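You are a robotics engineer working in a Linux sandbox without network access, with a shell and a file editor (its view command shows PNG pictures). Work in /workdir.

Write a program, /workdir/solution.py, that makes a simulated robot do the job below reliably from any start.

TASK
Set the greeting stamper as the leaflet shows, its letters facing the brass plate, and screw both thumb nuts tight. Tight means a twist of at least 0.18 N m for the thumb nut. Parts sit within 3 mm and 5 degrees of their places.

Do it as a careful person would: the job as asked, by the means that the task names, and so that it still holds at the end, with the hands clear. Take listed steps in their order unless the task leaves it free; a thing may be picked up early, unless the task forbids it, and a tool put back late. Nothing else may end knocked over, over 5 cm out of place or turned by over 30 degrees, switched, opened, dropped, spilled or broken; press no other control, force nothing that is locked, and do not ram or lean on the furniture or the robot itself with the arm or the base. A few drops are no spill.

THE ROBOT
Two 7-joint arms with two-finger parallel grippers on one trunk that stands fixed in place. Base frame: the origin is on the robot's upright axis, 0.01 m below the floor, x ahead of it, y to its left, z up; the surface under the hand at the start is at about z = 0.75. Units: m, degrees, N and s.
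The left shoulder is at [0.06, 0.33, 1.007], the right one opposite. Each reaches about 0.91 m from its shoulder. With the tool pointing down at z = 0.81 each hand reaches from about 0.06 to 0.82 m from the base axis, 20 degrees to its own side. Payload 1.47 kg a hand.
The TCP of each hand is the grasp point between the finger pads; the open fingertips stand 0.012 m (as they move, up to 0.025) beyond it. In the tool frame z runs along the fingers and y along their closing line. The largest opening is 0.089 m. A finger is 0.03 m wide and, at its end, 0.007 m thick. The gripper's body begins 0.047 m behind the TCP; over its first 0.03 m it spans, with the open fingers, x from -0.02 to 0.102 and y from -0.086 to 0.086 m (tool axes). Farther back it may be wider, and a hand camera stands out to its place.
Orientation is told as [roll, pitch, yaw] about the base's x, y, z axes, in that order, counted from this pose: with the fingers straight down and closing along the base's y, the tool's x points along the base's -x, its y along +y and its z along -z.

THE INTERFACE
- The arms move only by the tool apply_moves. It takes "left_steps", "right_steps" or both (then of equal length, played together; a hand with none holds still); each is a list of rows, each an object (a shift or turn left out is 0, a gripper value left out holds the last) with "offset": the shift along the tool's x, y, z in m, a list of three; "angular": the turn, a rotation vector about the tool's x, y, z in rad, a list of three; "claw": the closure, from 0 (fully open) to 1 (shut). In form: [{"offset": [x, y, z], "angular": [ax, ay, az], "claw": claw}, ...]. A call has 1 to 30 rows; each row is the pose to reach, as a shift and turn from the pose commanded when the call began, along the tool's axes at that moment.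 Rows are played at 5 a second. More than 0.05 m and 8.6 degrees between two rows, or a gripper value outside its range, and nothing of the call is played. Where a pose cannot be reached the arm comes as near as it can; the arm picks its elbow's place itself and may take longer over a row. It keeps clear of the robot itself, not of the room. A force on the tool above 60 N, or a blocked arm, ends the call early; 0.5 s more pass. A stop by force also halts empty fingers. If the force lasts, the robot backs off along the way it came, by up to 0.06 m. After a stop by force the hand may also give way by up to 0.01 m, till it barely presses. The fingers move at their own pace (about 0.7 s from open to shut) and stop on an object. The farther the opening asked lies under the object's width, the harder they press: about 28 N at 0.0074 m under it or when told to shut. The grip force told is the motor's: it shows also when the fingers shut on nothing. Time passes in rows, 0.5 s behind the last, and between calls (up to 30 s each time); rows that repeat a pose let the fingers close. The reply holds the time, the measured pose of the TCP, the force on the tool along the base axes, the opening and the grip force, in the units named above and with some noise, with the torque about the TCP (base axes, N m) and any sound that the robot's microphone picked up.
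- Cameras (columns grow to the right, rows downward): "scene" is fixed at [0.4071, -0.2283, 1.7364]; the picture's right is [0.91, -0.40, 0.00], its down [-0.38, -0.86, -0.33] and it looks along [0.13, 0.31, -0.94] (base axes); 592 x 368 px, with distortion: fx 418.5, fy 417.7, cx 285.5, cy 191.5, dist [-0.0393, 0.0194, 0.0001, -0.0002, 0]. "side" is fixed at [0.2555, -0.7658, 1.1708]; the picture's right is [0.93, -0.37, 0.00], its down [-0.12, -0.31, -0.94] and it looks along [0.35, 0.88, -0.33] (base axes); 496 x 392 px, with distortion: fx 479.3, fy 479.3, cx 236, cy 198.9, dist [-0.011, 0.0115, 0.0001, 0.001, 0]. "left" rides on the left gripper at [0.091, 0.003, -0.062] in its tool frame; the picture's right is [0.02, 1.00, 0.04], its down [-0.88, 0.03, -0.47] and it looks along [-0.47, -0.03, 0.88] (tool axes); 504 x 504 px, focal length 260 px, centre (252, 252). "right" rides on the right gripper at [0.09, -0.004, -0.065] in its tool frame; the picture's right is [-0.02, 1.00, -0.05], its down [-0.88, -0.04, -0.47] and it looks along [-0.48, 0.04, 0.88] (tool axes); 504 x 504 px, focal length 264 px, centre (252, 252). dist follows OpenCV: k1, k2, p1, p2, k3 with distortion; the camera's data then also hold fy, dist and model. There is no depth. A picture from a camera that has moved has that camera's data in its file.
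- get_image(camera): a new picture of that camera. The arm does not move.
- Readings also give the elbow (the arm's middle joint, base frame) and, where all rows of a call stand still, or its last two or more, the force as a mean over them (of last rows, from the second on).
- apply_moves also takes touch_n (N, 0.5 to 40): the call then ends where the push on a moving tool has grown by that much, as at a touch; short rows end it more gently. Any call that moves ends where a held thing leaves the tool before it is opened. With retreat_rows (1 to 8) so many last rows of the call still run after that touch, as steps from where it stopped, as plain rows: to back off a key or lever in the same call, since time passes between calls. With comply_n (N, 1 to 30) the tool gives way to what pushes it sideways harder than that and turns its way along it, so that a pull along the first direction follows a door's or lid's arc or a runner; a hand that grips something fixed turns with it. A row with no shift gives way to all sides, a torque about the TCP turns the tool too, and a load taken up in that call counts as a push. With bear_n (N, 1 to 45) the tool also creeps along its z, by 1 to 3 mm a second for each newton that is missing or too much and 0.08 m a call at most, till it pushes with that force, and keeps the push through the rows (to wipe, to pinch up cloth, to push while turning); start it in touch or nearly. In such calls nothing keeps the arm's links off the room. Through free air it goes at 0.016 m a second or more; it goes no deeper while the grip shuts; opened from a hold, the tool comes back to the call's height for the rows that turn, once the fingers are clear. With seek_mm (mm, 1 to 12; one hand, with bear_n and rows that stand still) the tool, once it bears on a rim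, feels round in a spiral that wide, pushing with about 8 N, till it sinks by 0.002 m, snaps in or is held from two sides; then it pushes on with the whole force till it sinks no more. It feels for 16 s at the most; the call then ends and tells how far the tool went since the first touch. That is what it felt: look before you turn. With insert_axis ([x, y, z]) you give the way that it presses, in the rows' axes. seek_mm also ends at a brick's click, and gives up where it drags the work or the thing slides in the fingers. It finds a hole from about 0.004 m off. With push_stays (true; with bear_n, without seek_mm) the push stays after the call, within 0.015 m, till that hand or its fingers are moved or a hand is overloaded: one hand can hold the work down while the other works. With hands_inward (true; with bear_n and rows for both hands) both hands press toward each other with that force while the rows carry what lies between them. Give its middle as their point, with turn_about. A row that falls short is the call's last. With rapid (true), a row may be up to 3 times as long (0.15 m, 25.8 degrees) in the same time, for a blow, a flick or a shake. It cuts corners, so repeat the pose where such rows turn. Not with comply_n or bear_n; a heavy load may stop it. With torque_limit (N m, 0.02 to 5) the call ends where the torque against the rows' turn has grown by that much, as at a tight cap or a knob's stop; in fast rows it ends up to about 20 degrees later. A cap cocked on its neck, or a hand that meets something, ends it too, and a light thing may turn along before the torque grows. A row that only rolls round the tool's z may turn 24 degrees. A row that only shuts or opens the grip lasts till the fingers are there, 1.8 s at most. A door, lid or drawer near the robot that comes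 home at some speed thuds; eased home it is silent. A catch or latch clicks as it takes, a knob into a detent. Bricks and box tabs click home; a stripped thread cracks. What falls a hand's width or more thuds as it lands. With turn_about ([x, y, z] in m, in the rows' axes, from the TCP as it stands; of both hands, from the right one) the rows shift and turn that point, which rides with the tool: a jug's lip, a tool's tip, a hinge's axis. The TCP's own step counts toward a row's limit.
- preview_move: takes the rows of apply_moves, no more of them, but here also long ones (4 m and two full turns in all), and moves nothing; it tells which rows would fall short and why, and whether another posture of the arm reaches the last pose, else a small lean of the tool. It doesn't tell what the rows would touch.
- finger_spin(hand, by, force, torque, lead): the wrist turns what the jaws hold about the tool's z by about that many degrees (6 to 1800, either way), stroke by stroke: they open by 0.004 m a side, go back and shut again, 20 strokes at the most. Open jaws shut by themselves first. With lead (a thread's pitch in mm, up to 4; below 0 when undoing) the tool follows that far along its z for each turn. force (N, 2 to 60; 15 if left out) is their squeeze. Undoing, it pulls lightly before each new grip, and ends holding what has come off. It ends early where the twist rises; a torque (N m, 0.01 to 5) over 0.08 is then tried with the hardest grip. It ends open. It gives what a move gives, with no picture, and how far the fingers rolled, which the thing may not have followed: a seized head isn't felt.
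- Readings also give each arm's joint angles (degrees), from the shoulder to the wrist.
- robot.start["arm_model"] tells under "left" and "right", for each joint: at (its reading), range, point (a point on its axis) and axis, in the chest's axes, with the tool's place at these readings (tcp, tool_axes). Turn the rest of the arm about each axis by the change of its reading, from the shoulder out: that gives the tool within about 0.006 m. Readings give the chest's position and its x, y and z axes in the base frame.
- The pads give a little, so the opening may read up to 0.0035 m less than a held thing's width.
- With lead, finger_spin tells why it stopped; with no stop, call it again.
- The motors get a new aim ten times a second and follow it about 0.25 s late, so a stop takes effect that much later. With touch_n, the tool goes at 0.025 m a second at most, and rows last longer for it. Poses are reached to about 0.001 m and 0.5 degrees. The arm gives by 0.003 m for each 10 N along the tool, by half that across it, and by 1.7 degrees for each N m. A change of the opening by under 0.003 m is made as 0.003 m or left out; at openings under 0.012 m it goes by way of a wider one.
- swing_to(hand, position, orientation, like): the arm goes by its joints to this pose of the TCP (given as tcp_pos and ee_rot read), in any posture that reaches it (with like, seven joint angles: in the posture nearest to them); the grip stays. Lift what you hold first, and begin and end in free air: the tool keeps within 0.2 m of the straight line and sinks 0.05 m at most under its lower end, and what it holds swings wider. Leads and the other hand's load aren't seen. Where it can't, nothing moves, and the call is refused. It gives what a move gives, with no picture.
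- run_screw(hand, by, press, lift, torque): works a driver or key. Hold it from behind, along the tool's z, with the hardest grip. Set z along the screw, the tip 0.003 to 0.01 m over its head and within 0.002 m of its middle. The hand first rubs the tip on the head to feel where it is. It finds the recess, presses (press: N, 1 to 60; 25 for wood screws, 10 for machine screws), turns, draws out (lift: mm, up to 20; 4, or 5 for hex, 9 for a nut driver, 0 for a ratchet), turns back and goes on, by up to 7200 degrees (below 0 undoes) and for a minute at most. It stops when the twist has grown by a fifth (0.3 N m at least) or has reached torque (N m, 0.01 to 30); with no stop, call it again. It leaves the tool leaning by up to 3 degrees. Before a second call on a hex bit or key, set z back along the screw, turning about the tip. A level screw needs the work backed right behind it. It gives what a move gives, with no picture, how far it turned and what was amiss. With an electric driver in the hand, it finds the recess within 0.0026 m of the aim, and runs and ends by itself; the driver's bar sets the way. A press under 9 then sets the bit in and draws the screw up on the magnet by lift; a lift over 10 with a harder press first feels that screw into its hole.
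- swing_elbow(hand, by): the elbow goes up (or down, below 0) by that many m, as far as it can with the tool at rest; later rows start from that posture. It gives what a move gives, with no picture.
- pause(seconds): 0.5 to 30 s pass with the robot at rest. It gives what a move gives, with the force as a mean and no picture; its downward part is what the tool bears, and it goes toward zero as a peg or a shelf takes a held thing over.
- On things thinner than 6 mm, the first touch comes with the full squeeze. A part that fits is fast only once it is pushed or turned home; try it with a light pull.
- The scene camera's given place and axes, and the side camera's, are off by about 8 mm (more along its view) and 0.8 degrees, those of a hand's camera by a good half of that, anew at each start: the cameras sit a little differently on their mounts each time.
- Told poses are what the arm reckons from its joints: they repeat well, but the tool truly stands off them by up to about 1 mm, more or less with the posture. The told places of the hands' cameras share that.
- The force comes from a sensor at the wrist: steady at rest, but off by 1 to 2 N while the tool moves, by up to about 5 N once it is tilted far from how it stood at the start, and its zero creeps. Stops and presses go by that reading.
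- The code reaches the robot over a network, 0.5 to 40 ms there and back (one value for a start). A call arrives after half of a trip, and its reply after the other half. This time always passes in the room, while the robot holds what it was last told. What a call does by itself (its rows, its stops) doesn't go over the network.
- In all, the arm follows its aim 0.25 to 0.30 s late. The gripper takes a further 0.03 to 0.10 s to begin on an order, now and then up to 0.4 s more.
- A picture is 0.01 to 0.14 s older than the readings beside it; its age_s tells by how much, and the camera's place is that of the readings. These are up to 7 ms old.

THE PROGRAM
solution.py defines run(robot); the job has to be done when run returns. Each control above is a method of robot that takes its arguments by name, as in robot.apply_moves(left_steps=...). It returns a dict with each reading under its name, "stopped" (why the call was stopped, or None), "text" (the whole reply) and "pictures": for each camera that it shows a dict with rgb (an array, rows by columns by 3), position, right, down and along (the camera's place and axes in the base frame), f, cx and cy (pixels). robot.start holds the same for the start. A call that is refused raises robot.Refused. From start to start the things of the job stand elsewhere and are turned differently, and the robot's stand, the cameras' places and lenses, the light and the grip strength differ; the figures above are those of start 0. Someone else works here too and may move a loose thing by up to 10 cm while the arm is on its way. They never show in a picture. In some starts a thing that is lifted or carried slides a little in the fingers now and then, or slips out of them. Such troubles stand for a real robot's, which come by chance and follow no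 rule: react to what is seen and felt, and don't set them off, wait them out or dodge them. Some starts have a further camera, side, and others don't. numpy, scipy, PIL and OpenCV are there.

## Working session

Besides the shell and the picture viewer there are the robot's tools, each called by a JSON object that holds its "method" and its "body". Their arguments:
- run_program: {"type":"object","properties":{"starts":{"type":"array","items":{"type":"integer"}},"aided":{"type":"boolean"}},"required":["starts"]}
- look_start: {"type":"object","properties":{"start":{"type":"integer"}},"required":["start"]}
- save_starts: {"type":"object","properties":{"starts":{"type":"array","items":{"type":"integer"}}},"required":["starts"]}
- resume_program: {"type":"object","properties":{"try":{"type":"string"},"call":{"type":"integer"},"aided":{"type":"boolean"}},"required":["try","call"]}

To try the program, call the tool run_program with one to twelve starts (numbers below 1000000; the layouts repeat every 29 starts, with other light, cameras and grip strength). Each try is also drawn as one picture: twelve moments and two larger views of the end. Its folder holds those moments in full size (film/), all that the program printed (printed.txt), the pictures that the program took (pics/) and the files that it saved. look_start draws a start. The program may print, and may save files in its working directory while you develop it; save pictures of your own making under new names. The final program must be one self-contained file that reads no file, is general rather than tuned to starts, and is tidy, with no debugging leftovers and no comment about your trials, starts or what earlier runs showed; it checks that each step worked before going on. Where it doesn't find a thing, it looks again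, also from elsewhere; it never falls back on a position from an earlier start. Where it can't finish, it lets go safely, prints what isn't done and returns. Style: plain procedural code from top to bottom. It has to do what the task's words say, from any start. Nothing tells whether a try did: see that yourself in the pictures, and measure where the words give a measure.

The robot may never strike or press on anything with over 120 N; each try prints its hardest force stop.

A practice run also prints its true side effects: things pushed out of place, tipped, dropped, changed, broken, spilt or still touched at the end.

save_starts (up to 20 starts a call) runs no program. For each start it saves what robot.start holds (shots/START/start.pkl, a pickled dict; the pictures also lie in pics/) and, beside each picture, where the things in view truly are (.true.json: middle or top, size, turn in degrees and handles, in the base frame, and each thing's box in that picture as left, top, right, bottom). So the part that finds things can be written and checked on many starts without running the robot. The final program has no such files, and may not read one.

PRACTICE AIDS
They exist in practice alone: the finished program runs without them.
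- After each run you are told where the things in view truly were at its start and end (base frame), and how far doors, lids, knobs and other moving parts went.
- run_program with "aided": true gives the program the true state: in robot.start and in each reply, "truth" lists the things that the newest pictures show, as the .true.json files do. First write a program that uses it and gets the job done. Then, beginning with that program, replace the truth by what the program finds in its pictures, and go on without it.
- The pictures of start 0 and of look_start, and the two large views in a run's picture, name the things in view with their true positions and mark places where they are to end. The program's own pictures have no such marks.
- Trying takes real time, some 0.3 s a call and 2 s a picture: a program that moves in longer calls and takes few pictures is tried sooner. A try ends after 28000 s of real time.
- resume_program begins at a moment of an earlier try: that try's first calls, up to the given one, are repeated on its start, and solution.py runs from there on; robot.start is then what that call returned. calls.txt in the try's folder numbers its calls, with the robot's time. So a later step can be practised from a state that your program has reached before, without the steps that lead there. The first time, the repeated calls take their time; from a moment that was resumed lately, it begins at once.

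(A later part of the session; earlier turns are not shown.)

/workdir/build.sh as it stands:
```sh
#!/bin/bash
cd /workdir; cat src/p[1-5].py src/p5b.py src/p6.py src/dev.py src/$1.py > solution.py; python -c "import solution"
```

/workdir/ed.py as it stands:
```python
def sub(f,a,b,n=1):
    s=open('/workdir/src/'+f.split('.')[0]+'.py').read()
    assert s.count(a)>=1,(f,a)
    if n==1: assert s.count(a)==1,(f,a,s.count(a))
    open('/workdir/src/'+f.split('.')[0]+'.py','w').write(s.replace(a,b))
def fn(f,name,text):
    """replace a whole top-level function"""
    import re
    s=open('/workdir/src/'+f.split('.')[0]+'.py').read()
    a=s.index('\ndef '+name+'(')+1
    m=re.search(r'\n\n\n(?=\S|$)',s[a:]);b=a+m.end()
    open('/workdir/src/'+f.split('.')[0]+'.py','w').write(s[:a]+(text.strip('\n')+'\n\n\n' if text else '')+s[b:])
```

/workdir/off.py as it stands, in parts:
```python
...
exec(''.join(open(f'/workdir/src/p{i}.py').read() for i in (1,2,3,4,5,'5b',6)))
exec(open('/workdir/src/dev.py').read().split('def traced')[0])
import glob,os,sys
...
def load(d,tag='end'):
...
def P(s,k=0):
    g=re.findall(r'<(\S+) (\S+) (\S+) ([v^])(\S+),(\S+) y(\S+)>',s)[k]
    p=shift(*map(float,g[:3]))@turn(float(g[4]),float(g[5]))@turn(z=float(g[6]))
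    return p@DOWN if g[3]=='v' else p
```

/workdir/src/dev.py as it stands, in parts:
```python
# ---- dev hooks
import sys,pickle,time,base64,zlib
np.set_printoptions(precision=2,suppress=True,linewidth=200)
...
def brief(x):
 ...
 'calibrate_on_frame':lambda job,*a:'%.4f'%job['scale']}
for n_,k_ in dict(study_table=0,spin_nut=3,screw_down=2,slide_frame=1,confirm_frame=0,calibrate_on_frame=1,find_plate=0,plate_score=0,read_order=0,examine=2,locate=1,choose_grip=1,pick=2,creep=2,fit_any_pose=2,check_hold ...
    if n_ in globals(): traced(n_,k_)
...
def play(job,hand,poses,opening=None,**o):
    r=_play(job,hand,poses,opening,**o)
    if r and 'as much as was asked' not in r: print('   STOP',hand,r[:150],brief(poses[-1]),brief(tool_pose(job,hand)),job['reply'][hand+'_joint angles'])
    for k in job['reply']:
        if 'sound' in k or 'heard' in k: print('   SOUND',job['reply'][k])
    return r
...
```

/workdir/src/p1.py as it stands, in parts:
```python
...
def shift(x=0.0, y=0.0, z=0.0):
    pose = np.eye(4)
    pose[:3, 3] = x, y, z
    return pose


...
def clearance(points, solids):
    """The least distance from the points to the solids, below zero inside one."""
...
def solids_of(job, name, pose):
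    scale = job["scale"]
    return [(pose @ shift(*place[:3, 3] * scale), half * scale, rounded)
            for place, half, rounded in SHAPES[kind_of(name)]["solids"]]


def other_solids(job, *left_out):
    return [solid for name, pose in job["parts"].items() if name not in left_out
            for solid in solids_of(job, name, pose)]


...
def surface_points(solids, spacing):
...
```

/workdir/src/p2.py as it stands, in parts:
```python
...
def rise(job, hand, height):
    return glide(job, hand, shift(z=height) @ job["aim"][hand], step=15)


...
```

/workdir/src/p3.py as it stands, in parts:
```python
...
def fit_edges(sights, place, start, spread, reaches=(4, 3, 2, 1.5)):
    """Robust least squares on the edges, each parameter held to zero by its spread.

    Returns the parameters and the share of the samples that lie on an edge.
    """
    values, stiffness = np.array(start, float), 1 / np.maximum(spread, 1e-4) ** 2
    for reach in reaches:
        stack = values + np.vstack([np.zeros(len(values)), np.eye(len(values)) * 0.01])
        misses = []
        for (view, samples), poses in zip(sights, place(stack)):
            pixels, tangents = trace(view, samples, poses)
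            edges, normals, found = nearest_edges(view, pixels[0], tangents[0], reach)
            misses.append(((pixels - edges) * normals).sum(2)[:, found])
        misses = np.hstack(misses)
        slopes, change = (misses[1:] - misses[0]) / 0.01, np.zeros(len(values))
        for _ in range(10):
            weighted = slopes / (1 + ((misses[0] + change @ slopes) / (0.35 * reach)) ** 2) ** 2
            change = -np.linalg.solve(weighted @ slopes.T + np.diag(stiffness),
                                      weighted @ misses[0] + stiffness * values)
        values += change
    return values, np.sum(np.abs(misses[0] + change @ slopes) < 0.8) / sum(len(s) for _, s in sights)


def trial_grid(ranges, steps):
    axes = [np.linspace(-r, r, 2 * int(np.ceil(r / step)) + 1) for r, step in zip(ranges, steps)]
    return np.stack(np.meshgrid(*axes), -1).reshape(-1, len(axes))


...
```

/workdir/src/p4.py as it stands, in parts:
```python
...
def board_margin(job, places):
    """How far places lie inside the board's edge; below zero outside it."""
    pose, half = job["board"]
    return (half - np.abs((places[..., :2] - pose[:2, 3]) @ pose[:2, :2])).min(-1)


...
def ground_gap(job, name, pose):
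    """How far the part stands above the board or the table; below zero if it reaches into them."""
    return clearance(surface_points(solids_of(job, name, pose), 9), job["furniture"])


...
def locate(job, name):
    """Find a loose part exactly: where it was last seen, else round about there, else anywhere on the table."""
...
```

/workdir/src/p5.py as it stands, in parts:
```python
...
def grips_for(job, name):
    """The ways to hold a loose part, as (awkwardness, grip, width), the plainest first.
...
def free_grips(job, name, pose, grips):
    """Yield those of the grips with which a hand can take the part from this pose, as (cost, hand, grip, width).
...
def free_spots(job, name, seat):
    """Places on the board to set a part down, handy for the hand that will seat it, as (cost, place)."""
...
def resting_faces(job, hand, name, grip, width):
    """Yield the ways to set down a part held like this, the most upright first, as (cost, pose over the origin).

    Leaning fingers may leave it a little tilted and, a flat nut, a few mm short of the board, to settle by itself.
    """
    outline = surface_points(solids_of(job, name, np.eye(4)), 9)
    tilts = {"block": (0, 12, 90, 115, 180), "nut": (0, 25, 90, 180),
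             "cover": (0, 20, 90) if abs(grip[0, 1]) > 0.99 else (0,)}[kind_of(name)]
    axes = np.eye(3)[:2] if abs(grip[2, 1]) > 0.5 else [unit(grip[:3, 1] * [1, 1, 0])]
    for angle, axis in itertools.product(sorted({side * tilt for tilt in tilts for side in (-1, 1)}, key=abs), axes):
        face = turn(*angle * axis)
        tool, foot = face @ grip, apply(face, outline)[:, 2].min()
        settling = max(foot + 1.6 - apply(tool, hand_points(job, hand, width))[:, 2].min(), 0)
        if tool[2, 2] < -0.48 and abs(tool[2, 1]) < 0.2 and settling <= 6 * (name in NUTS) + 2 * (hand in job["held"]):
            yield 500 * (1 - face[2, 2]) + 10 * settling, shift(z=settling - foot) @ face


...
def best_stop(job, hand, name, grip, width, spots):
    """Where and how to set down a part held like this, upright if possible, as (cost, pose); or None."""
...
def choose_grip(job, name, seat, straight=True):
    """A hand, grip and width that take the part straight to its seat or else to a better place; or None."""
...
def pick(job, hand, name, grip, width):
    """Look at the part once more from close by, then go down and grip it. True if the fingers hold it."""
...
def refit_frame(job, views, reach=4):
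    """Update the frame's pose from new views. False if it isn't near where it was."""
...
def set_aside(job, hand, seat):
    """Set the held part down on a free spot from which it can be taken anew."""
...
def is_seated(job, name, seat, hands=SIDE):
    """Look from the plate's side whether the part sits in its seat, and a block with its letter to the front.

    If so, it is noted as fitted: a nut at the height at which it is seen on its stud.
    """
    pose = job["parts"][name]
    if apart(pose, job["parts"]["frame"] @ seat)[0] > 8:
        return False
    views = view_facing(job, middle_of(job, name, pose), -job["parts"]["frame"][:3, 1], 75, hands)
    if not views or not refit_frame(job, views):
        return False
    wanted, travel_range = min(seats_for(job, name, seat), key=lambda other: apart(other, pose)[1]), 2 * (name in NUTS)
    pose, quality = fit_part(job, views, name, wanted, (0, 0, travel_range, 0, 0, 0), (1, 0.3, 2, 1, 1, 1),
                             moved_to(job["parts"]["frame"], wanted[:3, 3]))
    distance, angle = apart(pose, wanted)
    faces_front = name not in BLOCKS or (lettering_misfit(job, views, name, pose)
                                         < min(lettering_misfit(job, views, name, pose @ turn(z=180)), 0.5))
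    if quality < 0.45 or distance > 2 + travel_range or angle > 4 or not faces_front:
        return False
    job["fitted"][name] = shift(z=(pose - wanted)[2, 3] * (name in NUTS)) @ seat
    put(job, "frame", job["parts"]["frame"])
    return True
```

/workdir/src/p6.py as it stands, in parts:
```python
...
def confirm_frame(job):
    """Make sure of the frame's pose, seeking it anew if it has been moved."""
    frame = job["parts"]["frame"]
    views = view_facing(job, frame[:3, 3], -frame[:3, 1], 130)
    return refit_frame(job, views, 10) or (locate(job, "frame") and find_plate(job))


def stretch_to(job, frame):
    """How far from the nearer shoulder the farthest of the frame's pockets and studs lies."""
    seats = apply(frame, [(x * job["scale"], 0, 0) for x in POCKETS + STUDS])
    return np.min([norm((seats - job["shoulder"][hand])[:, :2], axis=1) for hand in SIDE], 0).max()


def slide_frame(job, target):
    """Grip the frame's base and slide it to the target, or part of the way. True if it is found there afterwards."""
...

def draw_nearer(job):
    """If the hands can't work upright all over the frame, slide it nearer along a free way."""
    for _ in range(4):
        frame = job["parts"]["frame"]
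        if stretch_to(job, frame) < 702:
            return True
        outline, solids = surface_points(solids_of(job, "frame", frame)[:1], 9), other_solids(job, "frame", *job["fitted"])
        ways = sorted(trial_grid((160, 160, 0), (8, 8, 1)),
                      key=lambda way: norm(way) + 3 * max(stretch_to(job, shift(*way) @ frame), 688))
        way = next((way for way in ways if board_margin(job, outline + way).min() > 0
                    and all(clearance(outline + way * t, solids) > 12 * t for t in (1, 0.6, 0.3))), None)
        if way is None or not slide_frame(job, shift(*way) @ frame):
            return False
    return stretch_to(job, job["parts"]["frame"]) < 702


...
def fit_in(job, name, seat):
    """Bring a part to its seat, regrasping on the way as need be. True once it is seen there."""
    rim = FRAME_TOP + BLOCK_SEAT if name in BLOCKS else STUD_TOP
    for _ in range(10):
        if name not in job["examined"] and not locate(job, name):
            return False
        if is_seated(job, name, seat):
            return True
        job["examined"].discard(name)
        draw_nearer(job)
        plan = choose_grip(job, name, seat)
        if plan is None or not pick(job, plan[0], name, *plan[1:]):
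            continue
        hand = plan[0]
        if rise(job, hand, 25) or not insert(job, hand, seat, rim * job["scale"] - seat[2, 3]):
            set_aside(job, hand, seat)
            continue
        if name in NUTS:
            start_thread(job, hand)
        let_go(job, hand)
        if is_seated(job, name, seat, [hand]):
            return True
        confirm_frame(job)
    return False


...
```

```bash
cd /workdir && python - <<'E'
from ed import *
fn('p6','draw_nearer','''
def shift_frame(job, away_from=None):
    """Slide the frame along a free way to where it is in easy reach, and away from a part if one is named."""
    frame = job["parts"]["frame"]
    outline = surface_points(solids_of(job, "frame", frame)[:1], 9)
    solids = other_solids(job, "frame", *job["fitted"])
    shunned = solids_of(job, away_from, job["parts"][away_from]) if away_from else []
    ways = sorted(trial_grid((160, 160, 0), (8, 8, 1)), key=lambda way: (
        norm(way) + 3 * max(stretch_to(job, shift(*way) @ frame), 688) - 4 * clearance(outline + way, shunned)))
    for way in ways:
        if (board_margin(job, outline + way).min() > 0
                and all(clearance(outline + way * t, solids) > 12 * t for t in (1, 0.6, 0.3))):
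            return slide_frame(job, shift(*way) @ frame)
    return False


def draw_nearer(job):
    """Bring the frame to where the hands can work upright all over it."""
    for _ in range(4):
        if stretch_to(job, job["parts"]["frame"]) < 702 or not shift_frame(job):
            return


def make_room(job, name):
    """Move the nearest part that can be moved away from one that no hand can get at."""
    outline = surface_points(solids_of(job, name, job["parts"][name]), 9)
    gaps = {other: clearance(outline, solids_of(job, other, pose)) for other, pose in job["parts"].items()
            if other != name and other not in job["fitted"]}
    for other in sorted((other for other in gaps if gaps[other] < 35), key=gaps.get):
        if other == "frame":
            if confirm_frame(job) and shift_frame(job, name):
                return
        elif locate(job, other):
            plan = choose_grip(job, other, np.eye(4), straight=False)
            if plan:
                job["examined"].discard(other)
                if pick(job, plan[0], other, *plan[1:]):
                    rise(job, plan[0], 25)
                    set_aside(job, plan[0], np.eye(4))
                locate(job, other)
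                return
''')
sub('p6','''    for _ in range(10):
        if name not in job["examined"]''','''    for _ in range(20):
        if name not in job["examined"]''')
sub('p6','''        if plan is None or not pick(job, plan[0], name, *plan[1:]):
''','''        if plan is None:
            make_room(job, name)
        if plan is None or not pick(job, plan[0], name, *plan[1:]):
''')
sub('p5','''    if not views or not refit_frame(job, views):
        return False
    wanted''','''    if not views or not refit_frame(job, views, 6):
        return False
    wanted''')
E
cat t11.py | head -40; cat t10.py | head -40; cat t18.py | head -40
```

```text
from off import *
for r,ns,rough in [('023_start26',(107,108,109),shift(702.2,-60.2,741)),('023_start15',(192,193,194),shift(637,-38,737.4)),('023_start1',(77,78,79),shift(674,-68,799))]:
    job,V=load('runs/'+r);job['held']={};job['tried']={};name='first nut';vs=[V[n] for n in ns]
    job['parts'][name]=fit_any_pose(job,vs,name,head_place(job,vs,name,rough[:3,3],44)[0])
    seat=shift((78 if r!='023_start15' else -78)*job['scale'],0,47.6*job['scale'])
    for k in range(5):
        t=time.process_time();plan=choose_grip(job,name,seat)
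        print(r,brief(job['parts'][name]),brief(plan),'%.0fs'%(time.process_time()-t))
        if not plan or best_entry(job,plan[0],name,seat,*plan[1:]): break
        stop=best_stop(job,plan[0],name,*plan[1:],free_spots(job,name,seat));print('    ',brief(job['parts'][name]@plan[1]),brief(stop[1]@plan[1]))
        job['parts'][name]=stop[1]
from off import *
ims=[];lab=[]
pat=sys.argv[1];lim=float(sys.argv[2])
for r in sys.argv[3:]:
    job,V=load('runs/'+r);job['held']={};last=None
    for l in open(f'runs/{r}/printed.txt'):
        m=re.search(r'fit_part \((view[^)]*)\) (.*?) ->',l)
        if m: last=m[1]
        m=re.search(r'examine (.*?) (<.*?>) -> (\w+) +(<.*>)',l)
        if not m or not re.search(pat,m[1]) or last is None: continue
        vs=[V[int(x[4:])] for x in last.split()];name=m[1];rough=P(m[2]);old=P(m[4]);job['parts']={};tag=r[-2:]+' '+last.replace('view','');last=None
        t=time.process_time()
        c1=head_place(job,vs[:1],name,middle_of(job,name,rough),44)[1]
        if len(vs)<2: continue
        h,c=head_place(job,vs,name,middle_of(job,name,rough),44)
        p=fit_any_pose(job,vs,name,h) if c>.12 else None;t=time.process_time()-t
        qs=0 if name in BLOCKS else fit_standing(job,vs,name,rough)[1]
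        if p is None: print(tag,name[:6],m[3],'c %.2f %.2f qs %.2f'%(c1,c,qs),'None %.0fs'%t);continue
        q=fit_part(job,vs,name,p,[0]*6,[.01]*6)[1];d=norm(middle_of(job,name,p)-middle_of(job,name,old));a=np.degrees(np.arccos(min(1,p[:3,2]@old[:3,2])))
        if q<lim or d>1 or a>3 or c<.2:
            print(tag,name[:6],m[3],'c %.2f %.2f qs %.2f q %.2f'%(c1,c,qs,q),'dh %.1f d %.1f a %.0f %.0fs'%(norm(h-middle_of(job,name,p)),d,a,t))
            ims.append(overlay(job,vs[-1],[(name,p)],half=200 if name=='cover' else 50,zoom=.9 if name=='cover' else 1.8));lab.append(tag)
if ims: mont(ims,4 if pat=='cover' else 8,'v/a.png',lab)
from off import *
def chain(job,name,seat):
    for k in range(6):
        t=time.process_time();plan=choose_grip(job,name,seat)
        print('  ',brief(job['parts'][name]),brief(plan),'%.0fs'%(time.process_time()-t))
        if not plan or best_entry(job,plan[0],name,seat,*plan[1:]): break
        p=best_stop(job,plan[0],name,*plan[1:],free_spots(job,name,seat))[1]
        a=p[:3,2];want=UP if a[2]>.6 else -UP if a[2]<-.7 else unit(a*[1,1,0])
        m=middle_of(job,name,p);p=shift(*m)@turn(*unit(np.cross(a,want))*np.degrees(np.arccos(np.clip(a@want,-1,1))))@shift(*-m)@p
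        job['parts'][name]=shift(z=-ground_gap(job,name,p))@p
if __name__=='__main__':
    job,V=load('runs/029_start15');job['held']={};job['tried']={};s=job['scale']
    chain(job,'green block',shift(0,0,1.3*s));print()
    job,V=load('runs/029_start15','red');job['held']={};job['tried']={}
    chain(job,'red block',shift(-48*s,0,1.3*s));print()
    job['parts']['red block']=P('<586.3 49.5 767.2 v-0.0,-0.0 y5.1>')
    chain(job,'red block',shift(-48*s,0,1.3*s));print()
    job,V=load('runs/023_start15','cover');job['held']={};job['tried']={}
    for yaw in (0,90,180,270):
        job['parts']['cover']=shift(680,100,job['board_top']+14*s)@turn(z=yaw)@turn(x=89)
        chain(job,'cover',shift(0,0,31.8*s));print()
```

```bash
cd /workdir && cat > t22.py <<'E'
from off import *
job,V=load('runs/029_start15');job['held']={};job['tried']={};s=job['scale']
t=time.process_time()
print(brief(choose_grip(job,'green block',shift(0,0,1.3*s))),time.process_time()-t)
plan=choose_grip(job,'blue block',np.eye(4),straight=False);print(brief(plan),time.process_time()-t)
print(brief(job['parts']['green block']),brief(job['parts']['blue block']),brief(best_stop(job,plan[0],'blue block',*plan[1:],free_spots(job,'blue block',np.eye(4)))))
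E
python t22.py; python t11.py; sed -i 's/set_aside=1,/set_aside=1,make_room=1,/' src/dev.py; python - <<'E'
s=open('/workdir/src/dev.py').read()
s=s.replace("""    if r and 'as much as was asked' not in r:""","""    if 'seek_mm' in o: print('   feel_in ->',''.join(re.findall(r'first touch: (\\[.*?\\])',job['reply']['text'])).replace(' ','').replace('0.0','.'),(r or '')[25:90])
    elif r and 'as much as was asked' not in r:""").replace('import sys,','import re,sys,')
open('/workdir/src/dev.py','w').write(s)
E
./build.sh x2
```

```text
(right <22.1 -1.2 14.2 ^-45.0,-77.9 y-120.0> 28.48) 7.582387300000001
(left <-7.0 0.0 41.2 v-0.0,0.0 y0.0> 26.58) 9.667123765000001
<508.4 -75.3 748.2 ^-0.3,-90.0 y-0.2> <498.5 -108.1 737.6 ^-0.0,-0.0 y78.9> (587.93 <520.6 -136.2 738.4 ^-0.0,0.0 y45.0>)
023_start26 <701.9 -60.0 752.2 v0.0,-0.0 y82.5> (right <-6.0 10.4 -15.6 ^52.0,30.0 y-60.0> 24.61) 25s
     <692.4 -52.7 767.7 v-36.5,-47.6 y142.5> <584.9 95.5 768.8 v60.0,-0.0 y-90.0>
023_start26 <584.9 107.5 753.3 v-0.0,0.0 y-150.0> (right <-8.5 8.5 -15.6 ^42.4,42.4 y-45.0> 24.61) 24s
     <581.8 95.9 768.8 v58.0,-15.5 y-105.0> <584.9 95.5 768.8 v60.0,-0.0 y-90.0>
023_start26 <584.9 107.5 753.3 v-0.0,0.0 y-135.0> (right <-6.0 -10.4 -15.6 ^-52.0,30.0 y60.0> 24.61) 23s
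     <573.3 110.6 768.8 v-15.5,-58.0 y165.0> <581.8 95.9 768.8 v58.0,-15.5 y-105.0>
023_start26 <584.9 107.5 753.3 v-0.0,0.0 y-45.0> (right <6.0 -10.4 -15.6 ^-52.0,-30.0 y120.0> 24.61) 23s
     <573.3 104.4 768.8 v15.5,-58.0 y-165.0> <584.9 95.5 768.8 v60.0,-0.0 y-90.0>
023_start26 <584.9 107.5 753.3 v-0.0,0.0 y30.0> (right <8.5 -8.5 -15.6 ^-42.4,-42.4 y135.0> 24.61) 22s
     <581.8 95.9 768.8 v58.0,-15.5 y-105.0> <584.9 95.5 768.8 v60.0,-0.0 y-90.0>
023_start15 <641.0 -37.8 754.5 v7.3,43.5 y138.4> (left <-7.6 4.4 -16.8 ^26.3,45.5 y-30.0> 24.80) 4s
     <646.3 -38.4 772.7 v-3.0,-8.0 y169.1> <535.0 -25.1 766.5 v37.1,-37.1 y-135.0>
023_start15 <541.2 -18.9 749.7 v0.0,-0.0 y-165.0> (left <-12.0 0.0 -15.5 ^-0.0,60.0 y0.0> 24.80) 32s
     <529.6 -22.0 765.2 v15.5,-58.0 y-165.0> <532.7 -27.4 765.2 v42.4,-42.4 y-135.0>
023_start15 <541.2 -18.9 749.7 v0.0,-0.0 y-135.0> (right <-6.0 -10.4 -15.5 ^-52.0,30.0 y60.0> 24.80) 32s
     <529.6 -15.8 765.2 v-15.5,-58.0 y165.0> <535.2 -8.5 765.2 v-52.0,-30.0 y120.0>
023_start15 <541.2 -18.9 749.7 v0.0,0.0 y180.0> (left <-11.6 3.1 -15.5 ^15.5,58.0 y-15.0> 24.80) 32s
     <529.6 -22.0 765.2 v15.5,-58.0 y-165.0> <532.7 -27.4 765.2 v42.4,-42.4 y-135.0>
023_start15 <541.2 -18.9 749.7 v0.0,-0.0 y-150.0> (right <-6.0 -10.4 -15.5 ^-52.0,30.0 y60.0> 24.80) 32s
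     <530.8 -12.9 765.2 v-30.0,-52.0 y150.0> <535.2 -8.5 765.2 v-52.0,-30.0 y120.0>
023_start1 <672.8 -72.8 800.0 ^-41.3,7.1 y-31.6> (left <4.3 -7.5 28.0 v6.5,3.8 y120.0> 26.70) 5s
     <676.1 -60.8 826.6 v-33.8,7.0 y88.0> <588.7 -124.3 779.8 v5.3,-5.3 y45.0>
023_start1 <594.8 -118.2 751.9 ^-0.0,0.0 y-75.0> (right <0.0 0.0 28.9 v-0.0,0.0 y-90.0> 26.70) 8s
```

```bash
cd /workdir && sed -n '/^def grips_for/,/^def frame_grip/p;/^def room_for/,/^def seats_for/p;/^def best_stop/,/^def choose_grip/p' src_bak3/p5.py; cat > t23.py <<'E'
from off import *
job,V=load('runs/023_start26');job['held']={};job['tried']={};name='first nut'
job['parts'][name]=P('<701.9 -60.0 752.2 v0.0,-0.0 y82.5>')
pose=job['parts'][name];print(ground_gap(job,name,pose))
pose = shift(z=max(-ground_gap(job, name, pose), 0)) @ pose
options = sorted(free_grips(job, name, pose, grips_for(job, name)), key=lambda option: option[0])
seen=set()
for c,hand,grip,w in options:
    k=(round(grip[2,2],2),round(grip[2,3],1),round(grip[2,0],2))
    if k in seen: continue
    seen.add(k)
    print('%.0f'%c,k,brief(pose@grip),[('%.0f'%a,'%.2f'%f[2,2],'%.1f'%f[2,3]) for a,f in resting_faces(job,hand,name,grip,w)])
E
python t23.py | awk 'NR%3==0' | cut -c1-200 | head -40; grep -E "pick|creep" runs/026_start26/printed.txt | head -12 | cut -c1-170
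```

```text
def grips_for(job, name):
    """The ways to hold a loose part by its head, as (awkwardness, grip, width), the plainest first.

    A bite tells how far the head lies beside the pads' middle and how far the fingertips reach past it.
    """
    kind, scale = kind_of(name), job["scale"]
    height, yaw_step, bites = {"block": (HEAD_MIDDLE, 90, ((0, 5), (7, 5), (10, 5))),
                               "nut": (8.2, 15, ((0, 4), (6, 4), (10, 4), (14.2, 2.8))),
                               "cover": (45, 15, ((0, 10), (8, 6)))}[kind]
    pitches = range(-40, 41, 10) if kind != "block" and job["parts"][name][2, 2] > 0.99 else np.arange(-180, 180, 7.5)
    bites = sorted({(side * offset, depth) for offset, depth in bites for side in (-1, 1)})
    grips = []
    for yaw, pitch, (offset, depth) in itertools.product(range(0, 360, yaw_step), pitches, bites):
        width = scale * {"block": 22 if yaw % 180 else 28, "nut": 26, "cover": 30}[kind]
        aimed = shift(z=height * scale) @ turn(z=yaw) @ turn(y=pitch) @ DOWN
        awkwardness = abs(pitch) + 1.5 * abs(offset) + 30 / depth + 0.2 * abs(wrap(yaw - 90, 180)) * (kind == "cover")
        grips.append((awkwardness, aimed @ shift(offset, 0, depth * scale - fingertip(width)), width))
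    return sorted(grips, key=lambda grip: grip[0])


def frame_grip(job, yaw, along, pitch):
def room_for(job, hand, tool, width, solids):
    """The hand's clearance when it takes or lets go of something at this tool pose; zero if it can't be there."""
    if tool[2, 2] > -0.48 or not reachable(job, hand, tool):
        return 0.0
    shut, spread = (hand_points(job, hand, opening) for opening in (width, width + 2 * FINGER_GAP))
    room = clearance(apply(tool, shut), solids)
    if room > 1.5:
        room = min(room, clearance(apply(tool, np.vstack([spread, spread - 22 * UP])), solids))
    return room if room > 1.5 else 0.0


def seats_for(job, name, seat):
def best_stop(job, hand, name, grip, width, spots):
    """Where and how to set down a part held like this, upright if possible, as (cost, pose); or None.

    A nut is so flat that leaning fingers can't set it right down: it may be left to settle by a few mm.
    """
    others, outline = other_solids(job, name), surface_points(solids_of(job, name, np.eye(4)), 9)
    for angle in {"cover": (0,), "block": (0, 90, -90, 180), "nut": (0, 25, -25, 90, -90, 180)}[kind_of(name)]:
        face = turn(*angle * grip[:3, 1])
        if (face @ grip)[2, 2] > -0.48:
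            continue
        foot = apply(face, outline)[:, 2].min()
        settling = max(foot + 1.6 - apply(face @ grip, hand_points(job, hand, width))[:, 2].min(), 0)
        if settling > 7 * (name in NUTS):
            continue
        for cost, place in spots:
            choices = []
            for yaw in range(0, 360, 15) if norm((place - job["shoulder"][hand])[:2]) < 850 else ():
                pose = shift(*place + UP * (settling - foot)) @ turn(z=yaw) @ face
                if reachable(job, hand, pose @ grip) and board_margin(job, apply(pose, outline)).min() > 8:
                    choices.append((abs(posture(job, hand, pose @ grip)[3] - 90), yaw, pose))
            for _, _, pose in sorted(choices):
                if (clearance(apply(pose, outline), others) > 28 and room_for(job, hand, pose @ grip, width, others) > 10
                        and room_for(job, hand, pose @ grip, width, job["furniture"])):
                    return cost + 500 * (1 - face[2, 2]) + 10 * settling, pose
    return None


def choose_grip(job, name, seat):
167 (np.float64(0.61), np.float64(-16.9), np.float64(-0.79)) <698.5 -68.2 770.2 v48.5,-20.1 y-112.5> [('1000', '-1.00', '12.2'), ('1000', '-1.00', '12.2')]
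183 (np.float64(0.79), np.float64(-18.4), np.float64(-0.61)) <701.1 -62.0 771.6 v34.6,-14.4 y-112.5> [('1000', '-1.00', '12.2'), ('1000', '-1.00', '12.2')]
198 (np.float64(0.92), np.float64(-18.0), np.float64(-0.38)) <704.8 -56.3 771.3 v17.9,-13.7 y-127.5> [('1000', '-1.00', '12.2'), ('1000', '-1.00', '12.2')]
207 (np.float64(0.97), np.float64(-17.2), np.float64(0.26)) <706.8 -53.6 770.5 v11.9,-9.1 y52.5> [('1000', '-1.00', '12.2'), ('1000', '-1.00', '12.2')]
225 (np.float64(1.0), np.float64(-14.3), np.float64(-0.0)) <688.8 -65.4 767.5 v0.0,-0.0 y-157.5> [('1000', '-1.00', '12.2'), ('1000', '-1.00', '12.2')]
1253   creep right <697.0 -71.5 767.8 v54.3,-25.6 y-115.3> -> 0.28  <697.2 -71.4 767.8 v54.3,-25.4 y-115.1>[0.3, 0.2, 0.6]
1254  pick right first nut -> True  (first nut <-7.5 -0.1 17.9 ^-0.0,-60.0 y-135.0>) w24.5
1267   creep right <560.2 66.5 779.6 v-0.0,-30.0 y-0.0> -> 0.57  <560.5 66.0 779.5 v0.2,-30.2 y-0.0>[0.1, 0.0, 0.3]
1270   creep right <560.2 66.5 768.6 v-0.0,-30.0 y-0.0> -> 0.92  <560.4 66.3 769.5 v0.1,-30.2 y-0.1>[-0.4, -0.6, 2.6]
1319   creep left <590.4 64.6 772.8 v1.8,17.8 y-177.9> -> 0.74  <590.2 65.2 772.4 v2.0,17.9 y-177.9>[1.0, 0.7, 0.4]
1320  pick left first nut -> True  (first nut <-7.1 0.1 23.5 v0.0,-67.5 y105.0>) w24.5
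1329   creep left <566.3 61.1 779.1 v21.2,-36.8 y-150.0> -> 0.60  <566.9 61.3 779.0 v21.1,-36.7 y-150.0>[0.9, 0.8, 0.3]
1331   creep left <566.3 61.1 768.1 v21.2,-36.8 y-150.0> -> 1.41  <566.6 61.1 769.5 v21.0,-36.7 y-150.1>[0.0, 0.9, 3.1]
1379   creep left <574.2 65.3 769.4 v-0.0,-0.0 y-101.9> -> 0.42  <574.4 65.3 769.1 v-0.1,0.1 y-102.0>[0.5, 0.4, 0.8]
1380  pick left first nut -> True  (first nut <-0.1 0.1 28.3 v-0.0,0.0 y45.0>) w24.5
1393   creep left <683.5 79.5 813.7 v-0.0,-0.0 y-57.7> -> 0.29  <683.6 79.4 813.9 v0.2,0.0 y-57.8>[1.3, 0.0, 0.4]
1423   creep left <595.6 197.2 768.5 v-0.0,0.0 y-52.9> -> 0.31  <595.3 197.3 768.3 v0.1,0.2 y-52.5>[0.6, 0.4, 0.7]
```

```bash
cd /workdir && python t23.py | grep "^[0-9]* (np.float64(0.5)" | cut -c1-200; sed -i 's/settling <= 6 \* (name in NUTS) + 2 \* (hand in job\["held"\])/settling <= 7 * (name in NUTS) + 2 * (hand in job["held"])/' src/p5.py; python t23.py | grep "^[0-9]* (np.float64(0.5)" | cut -c1-200
```

```text
159 (np.float64(0.5), np.float64(-15.6), np.float64(-0.87)) <697.3 -71.1 768.8 v55.4,-23.0 y-112.5> [('1000', '-1.00', '12.2'), ('1000', '-1.00', '12.2')]
159 (np.float64(0.5), np.float64(-15.6), np.float64(-0.87)) <697.3 -71.1 768.8 v55.4,-23.0 y-112.5> [('564', '0.00', '18.6'), ('1000', '-1.00', '12.2'), ('1000', '-1.00', '12.2')]
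```

```bash
cd /workdir && sed -i 's/settling <= 7 \* (name in NUTS)/settling <= 7.5 * (name in NUTS)/' src/p5.py; for s in 0.91 1.08; do sed "s/name='first nut'/name='first nut';job['scale']=$s/" t23.py > t23b.py; python t23b.py | grep "^[0-9]* (np.float64(0.5)" | cut -c1-200; done; python t11.py | cut -c1-150; ./build.sh x2
```

```text
159 (np.float64(0.5), np.float64(-15.9), np.float64(-0.87)) <694.5 -69.6 768.7 v47.6,-36.5 y-127.5> [('570', '0.00', '18.5'), ('1000', '-1.00', '11.7'), ('1000', '-1.00', '11.7')]
158 (np.float64(0.5), np.float64(-14.2), np.float64(-0.87)) <697.5 -70.7 769.2 v55.4,-23.0 y-112.5> [('553', '0.00', '18.9'), ('1000', '-1.00', '13.9'), ('1000', '-1.00', '13.9')]
023_start26 <701.9 -60.0 752.2 v0.0,-0.0 y82.5> (right <11.6 3.1 -15.6 ^15.5,-58.0 y-165.0> 24.61) 24s
     <697.3 -71.1 767.7 v55.4,-23.0 y-112.5> <586.6 55.4 771.6 v21.2,21.2 y135.0>
023_start26 <575.6 66.4 759.6 ^-63.6,-63.6 y-60.0> (right <10.1 2.7 25.9 v-7.8,29.0 y-165.0> 24.61) 7s
     <557.3 84.7 770.1 v-42.4,-42.4 y135.0> <565.1 66.4 771.6 v-0.0,-30.0 y-0.0>
023_start26 <575.6 66.4 745.8 ^-0.0,0.0 y165.0> (left <0.0 0.0 28.7 v-0.0,0.0 y90.0> 24.61) 11s
023_start15 <641.0 -37.8 754.5 v7.3,43.5 y138.4> (left <-11.6 3.1 -15.5 ^15.5,58.0 y-15.0> 24.80) 4s
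     <644.1 -34.8 773.6 v-17.0,-11.8 y159.8> <545.2 -3.9 768.0 v-29.0,7.8 y-105.0>
023_start15 <541.2 -18.9 756.0 ^86.9,-23.3 y-90.0> (left <-18.1 0.0 18.3 v-0.0,-60.0 y0.0> 24.80) 7s
     <532.0 -35.3 773.5 v25.8,-21.0 y-101.0> <541.2 -10.2 767.9 v-35.0,0.0 y-90.0>
023_start15 <541.2 -18.9 743.7 ^25.0,-0.0 y-90.0> (right <0.0 0.0 28.7 v-0.0,0.0 y0.0> 24.80) 9s
023_start1 <672.8 -72.8 800.0 ^-41.3,7.1 y-31.6> (left <4.3 -7.5 28.0 v6.5,3.8 y120.0> 26.70) 5s
     <676.1 -60.8 826.6 v-33.8,7.0 y88.0> <588.7 -124.3 779.8 v5.3,-5.3 y45.0>
023_start1 <594.8 -118.2 751.9 ^-0.0,0.0 y-75.0> (right <0.0 0.0 28.9 v-0.0,0.0 y-90.0> 26.70) 8s
```

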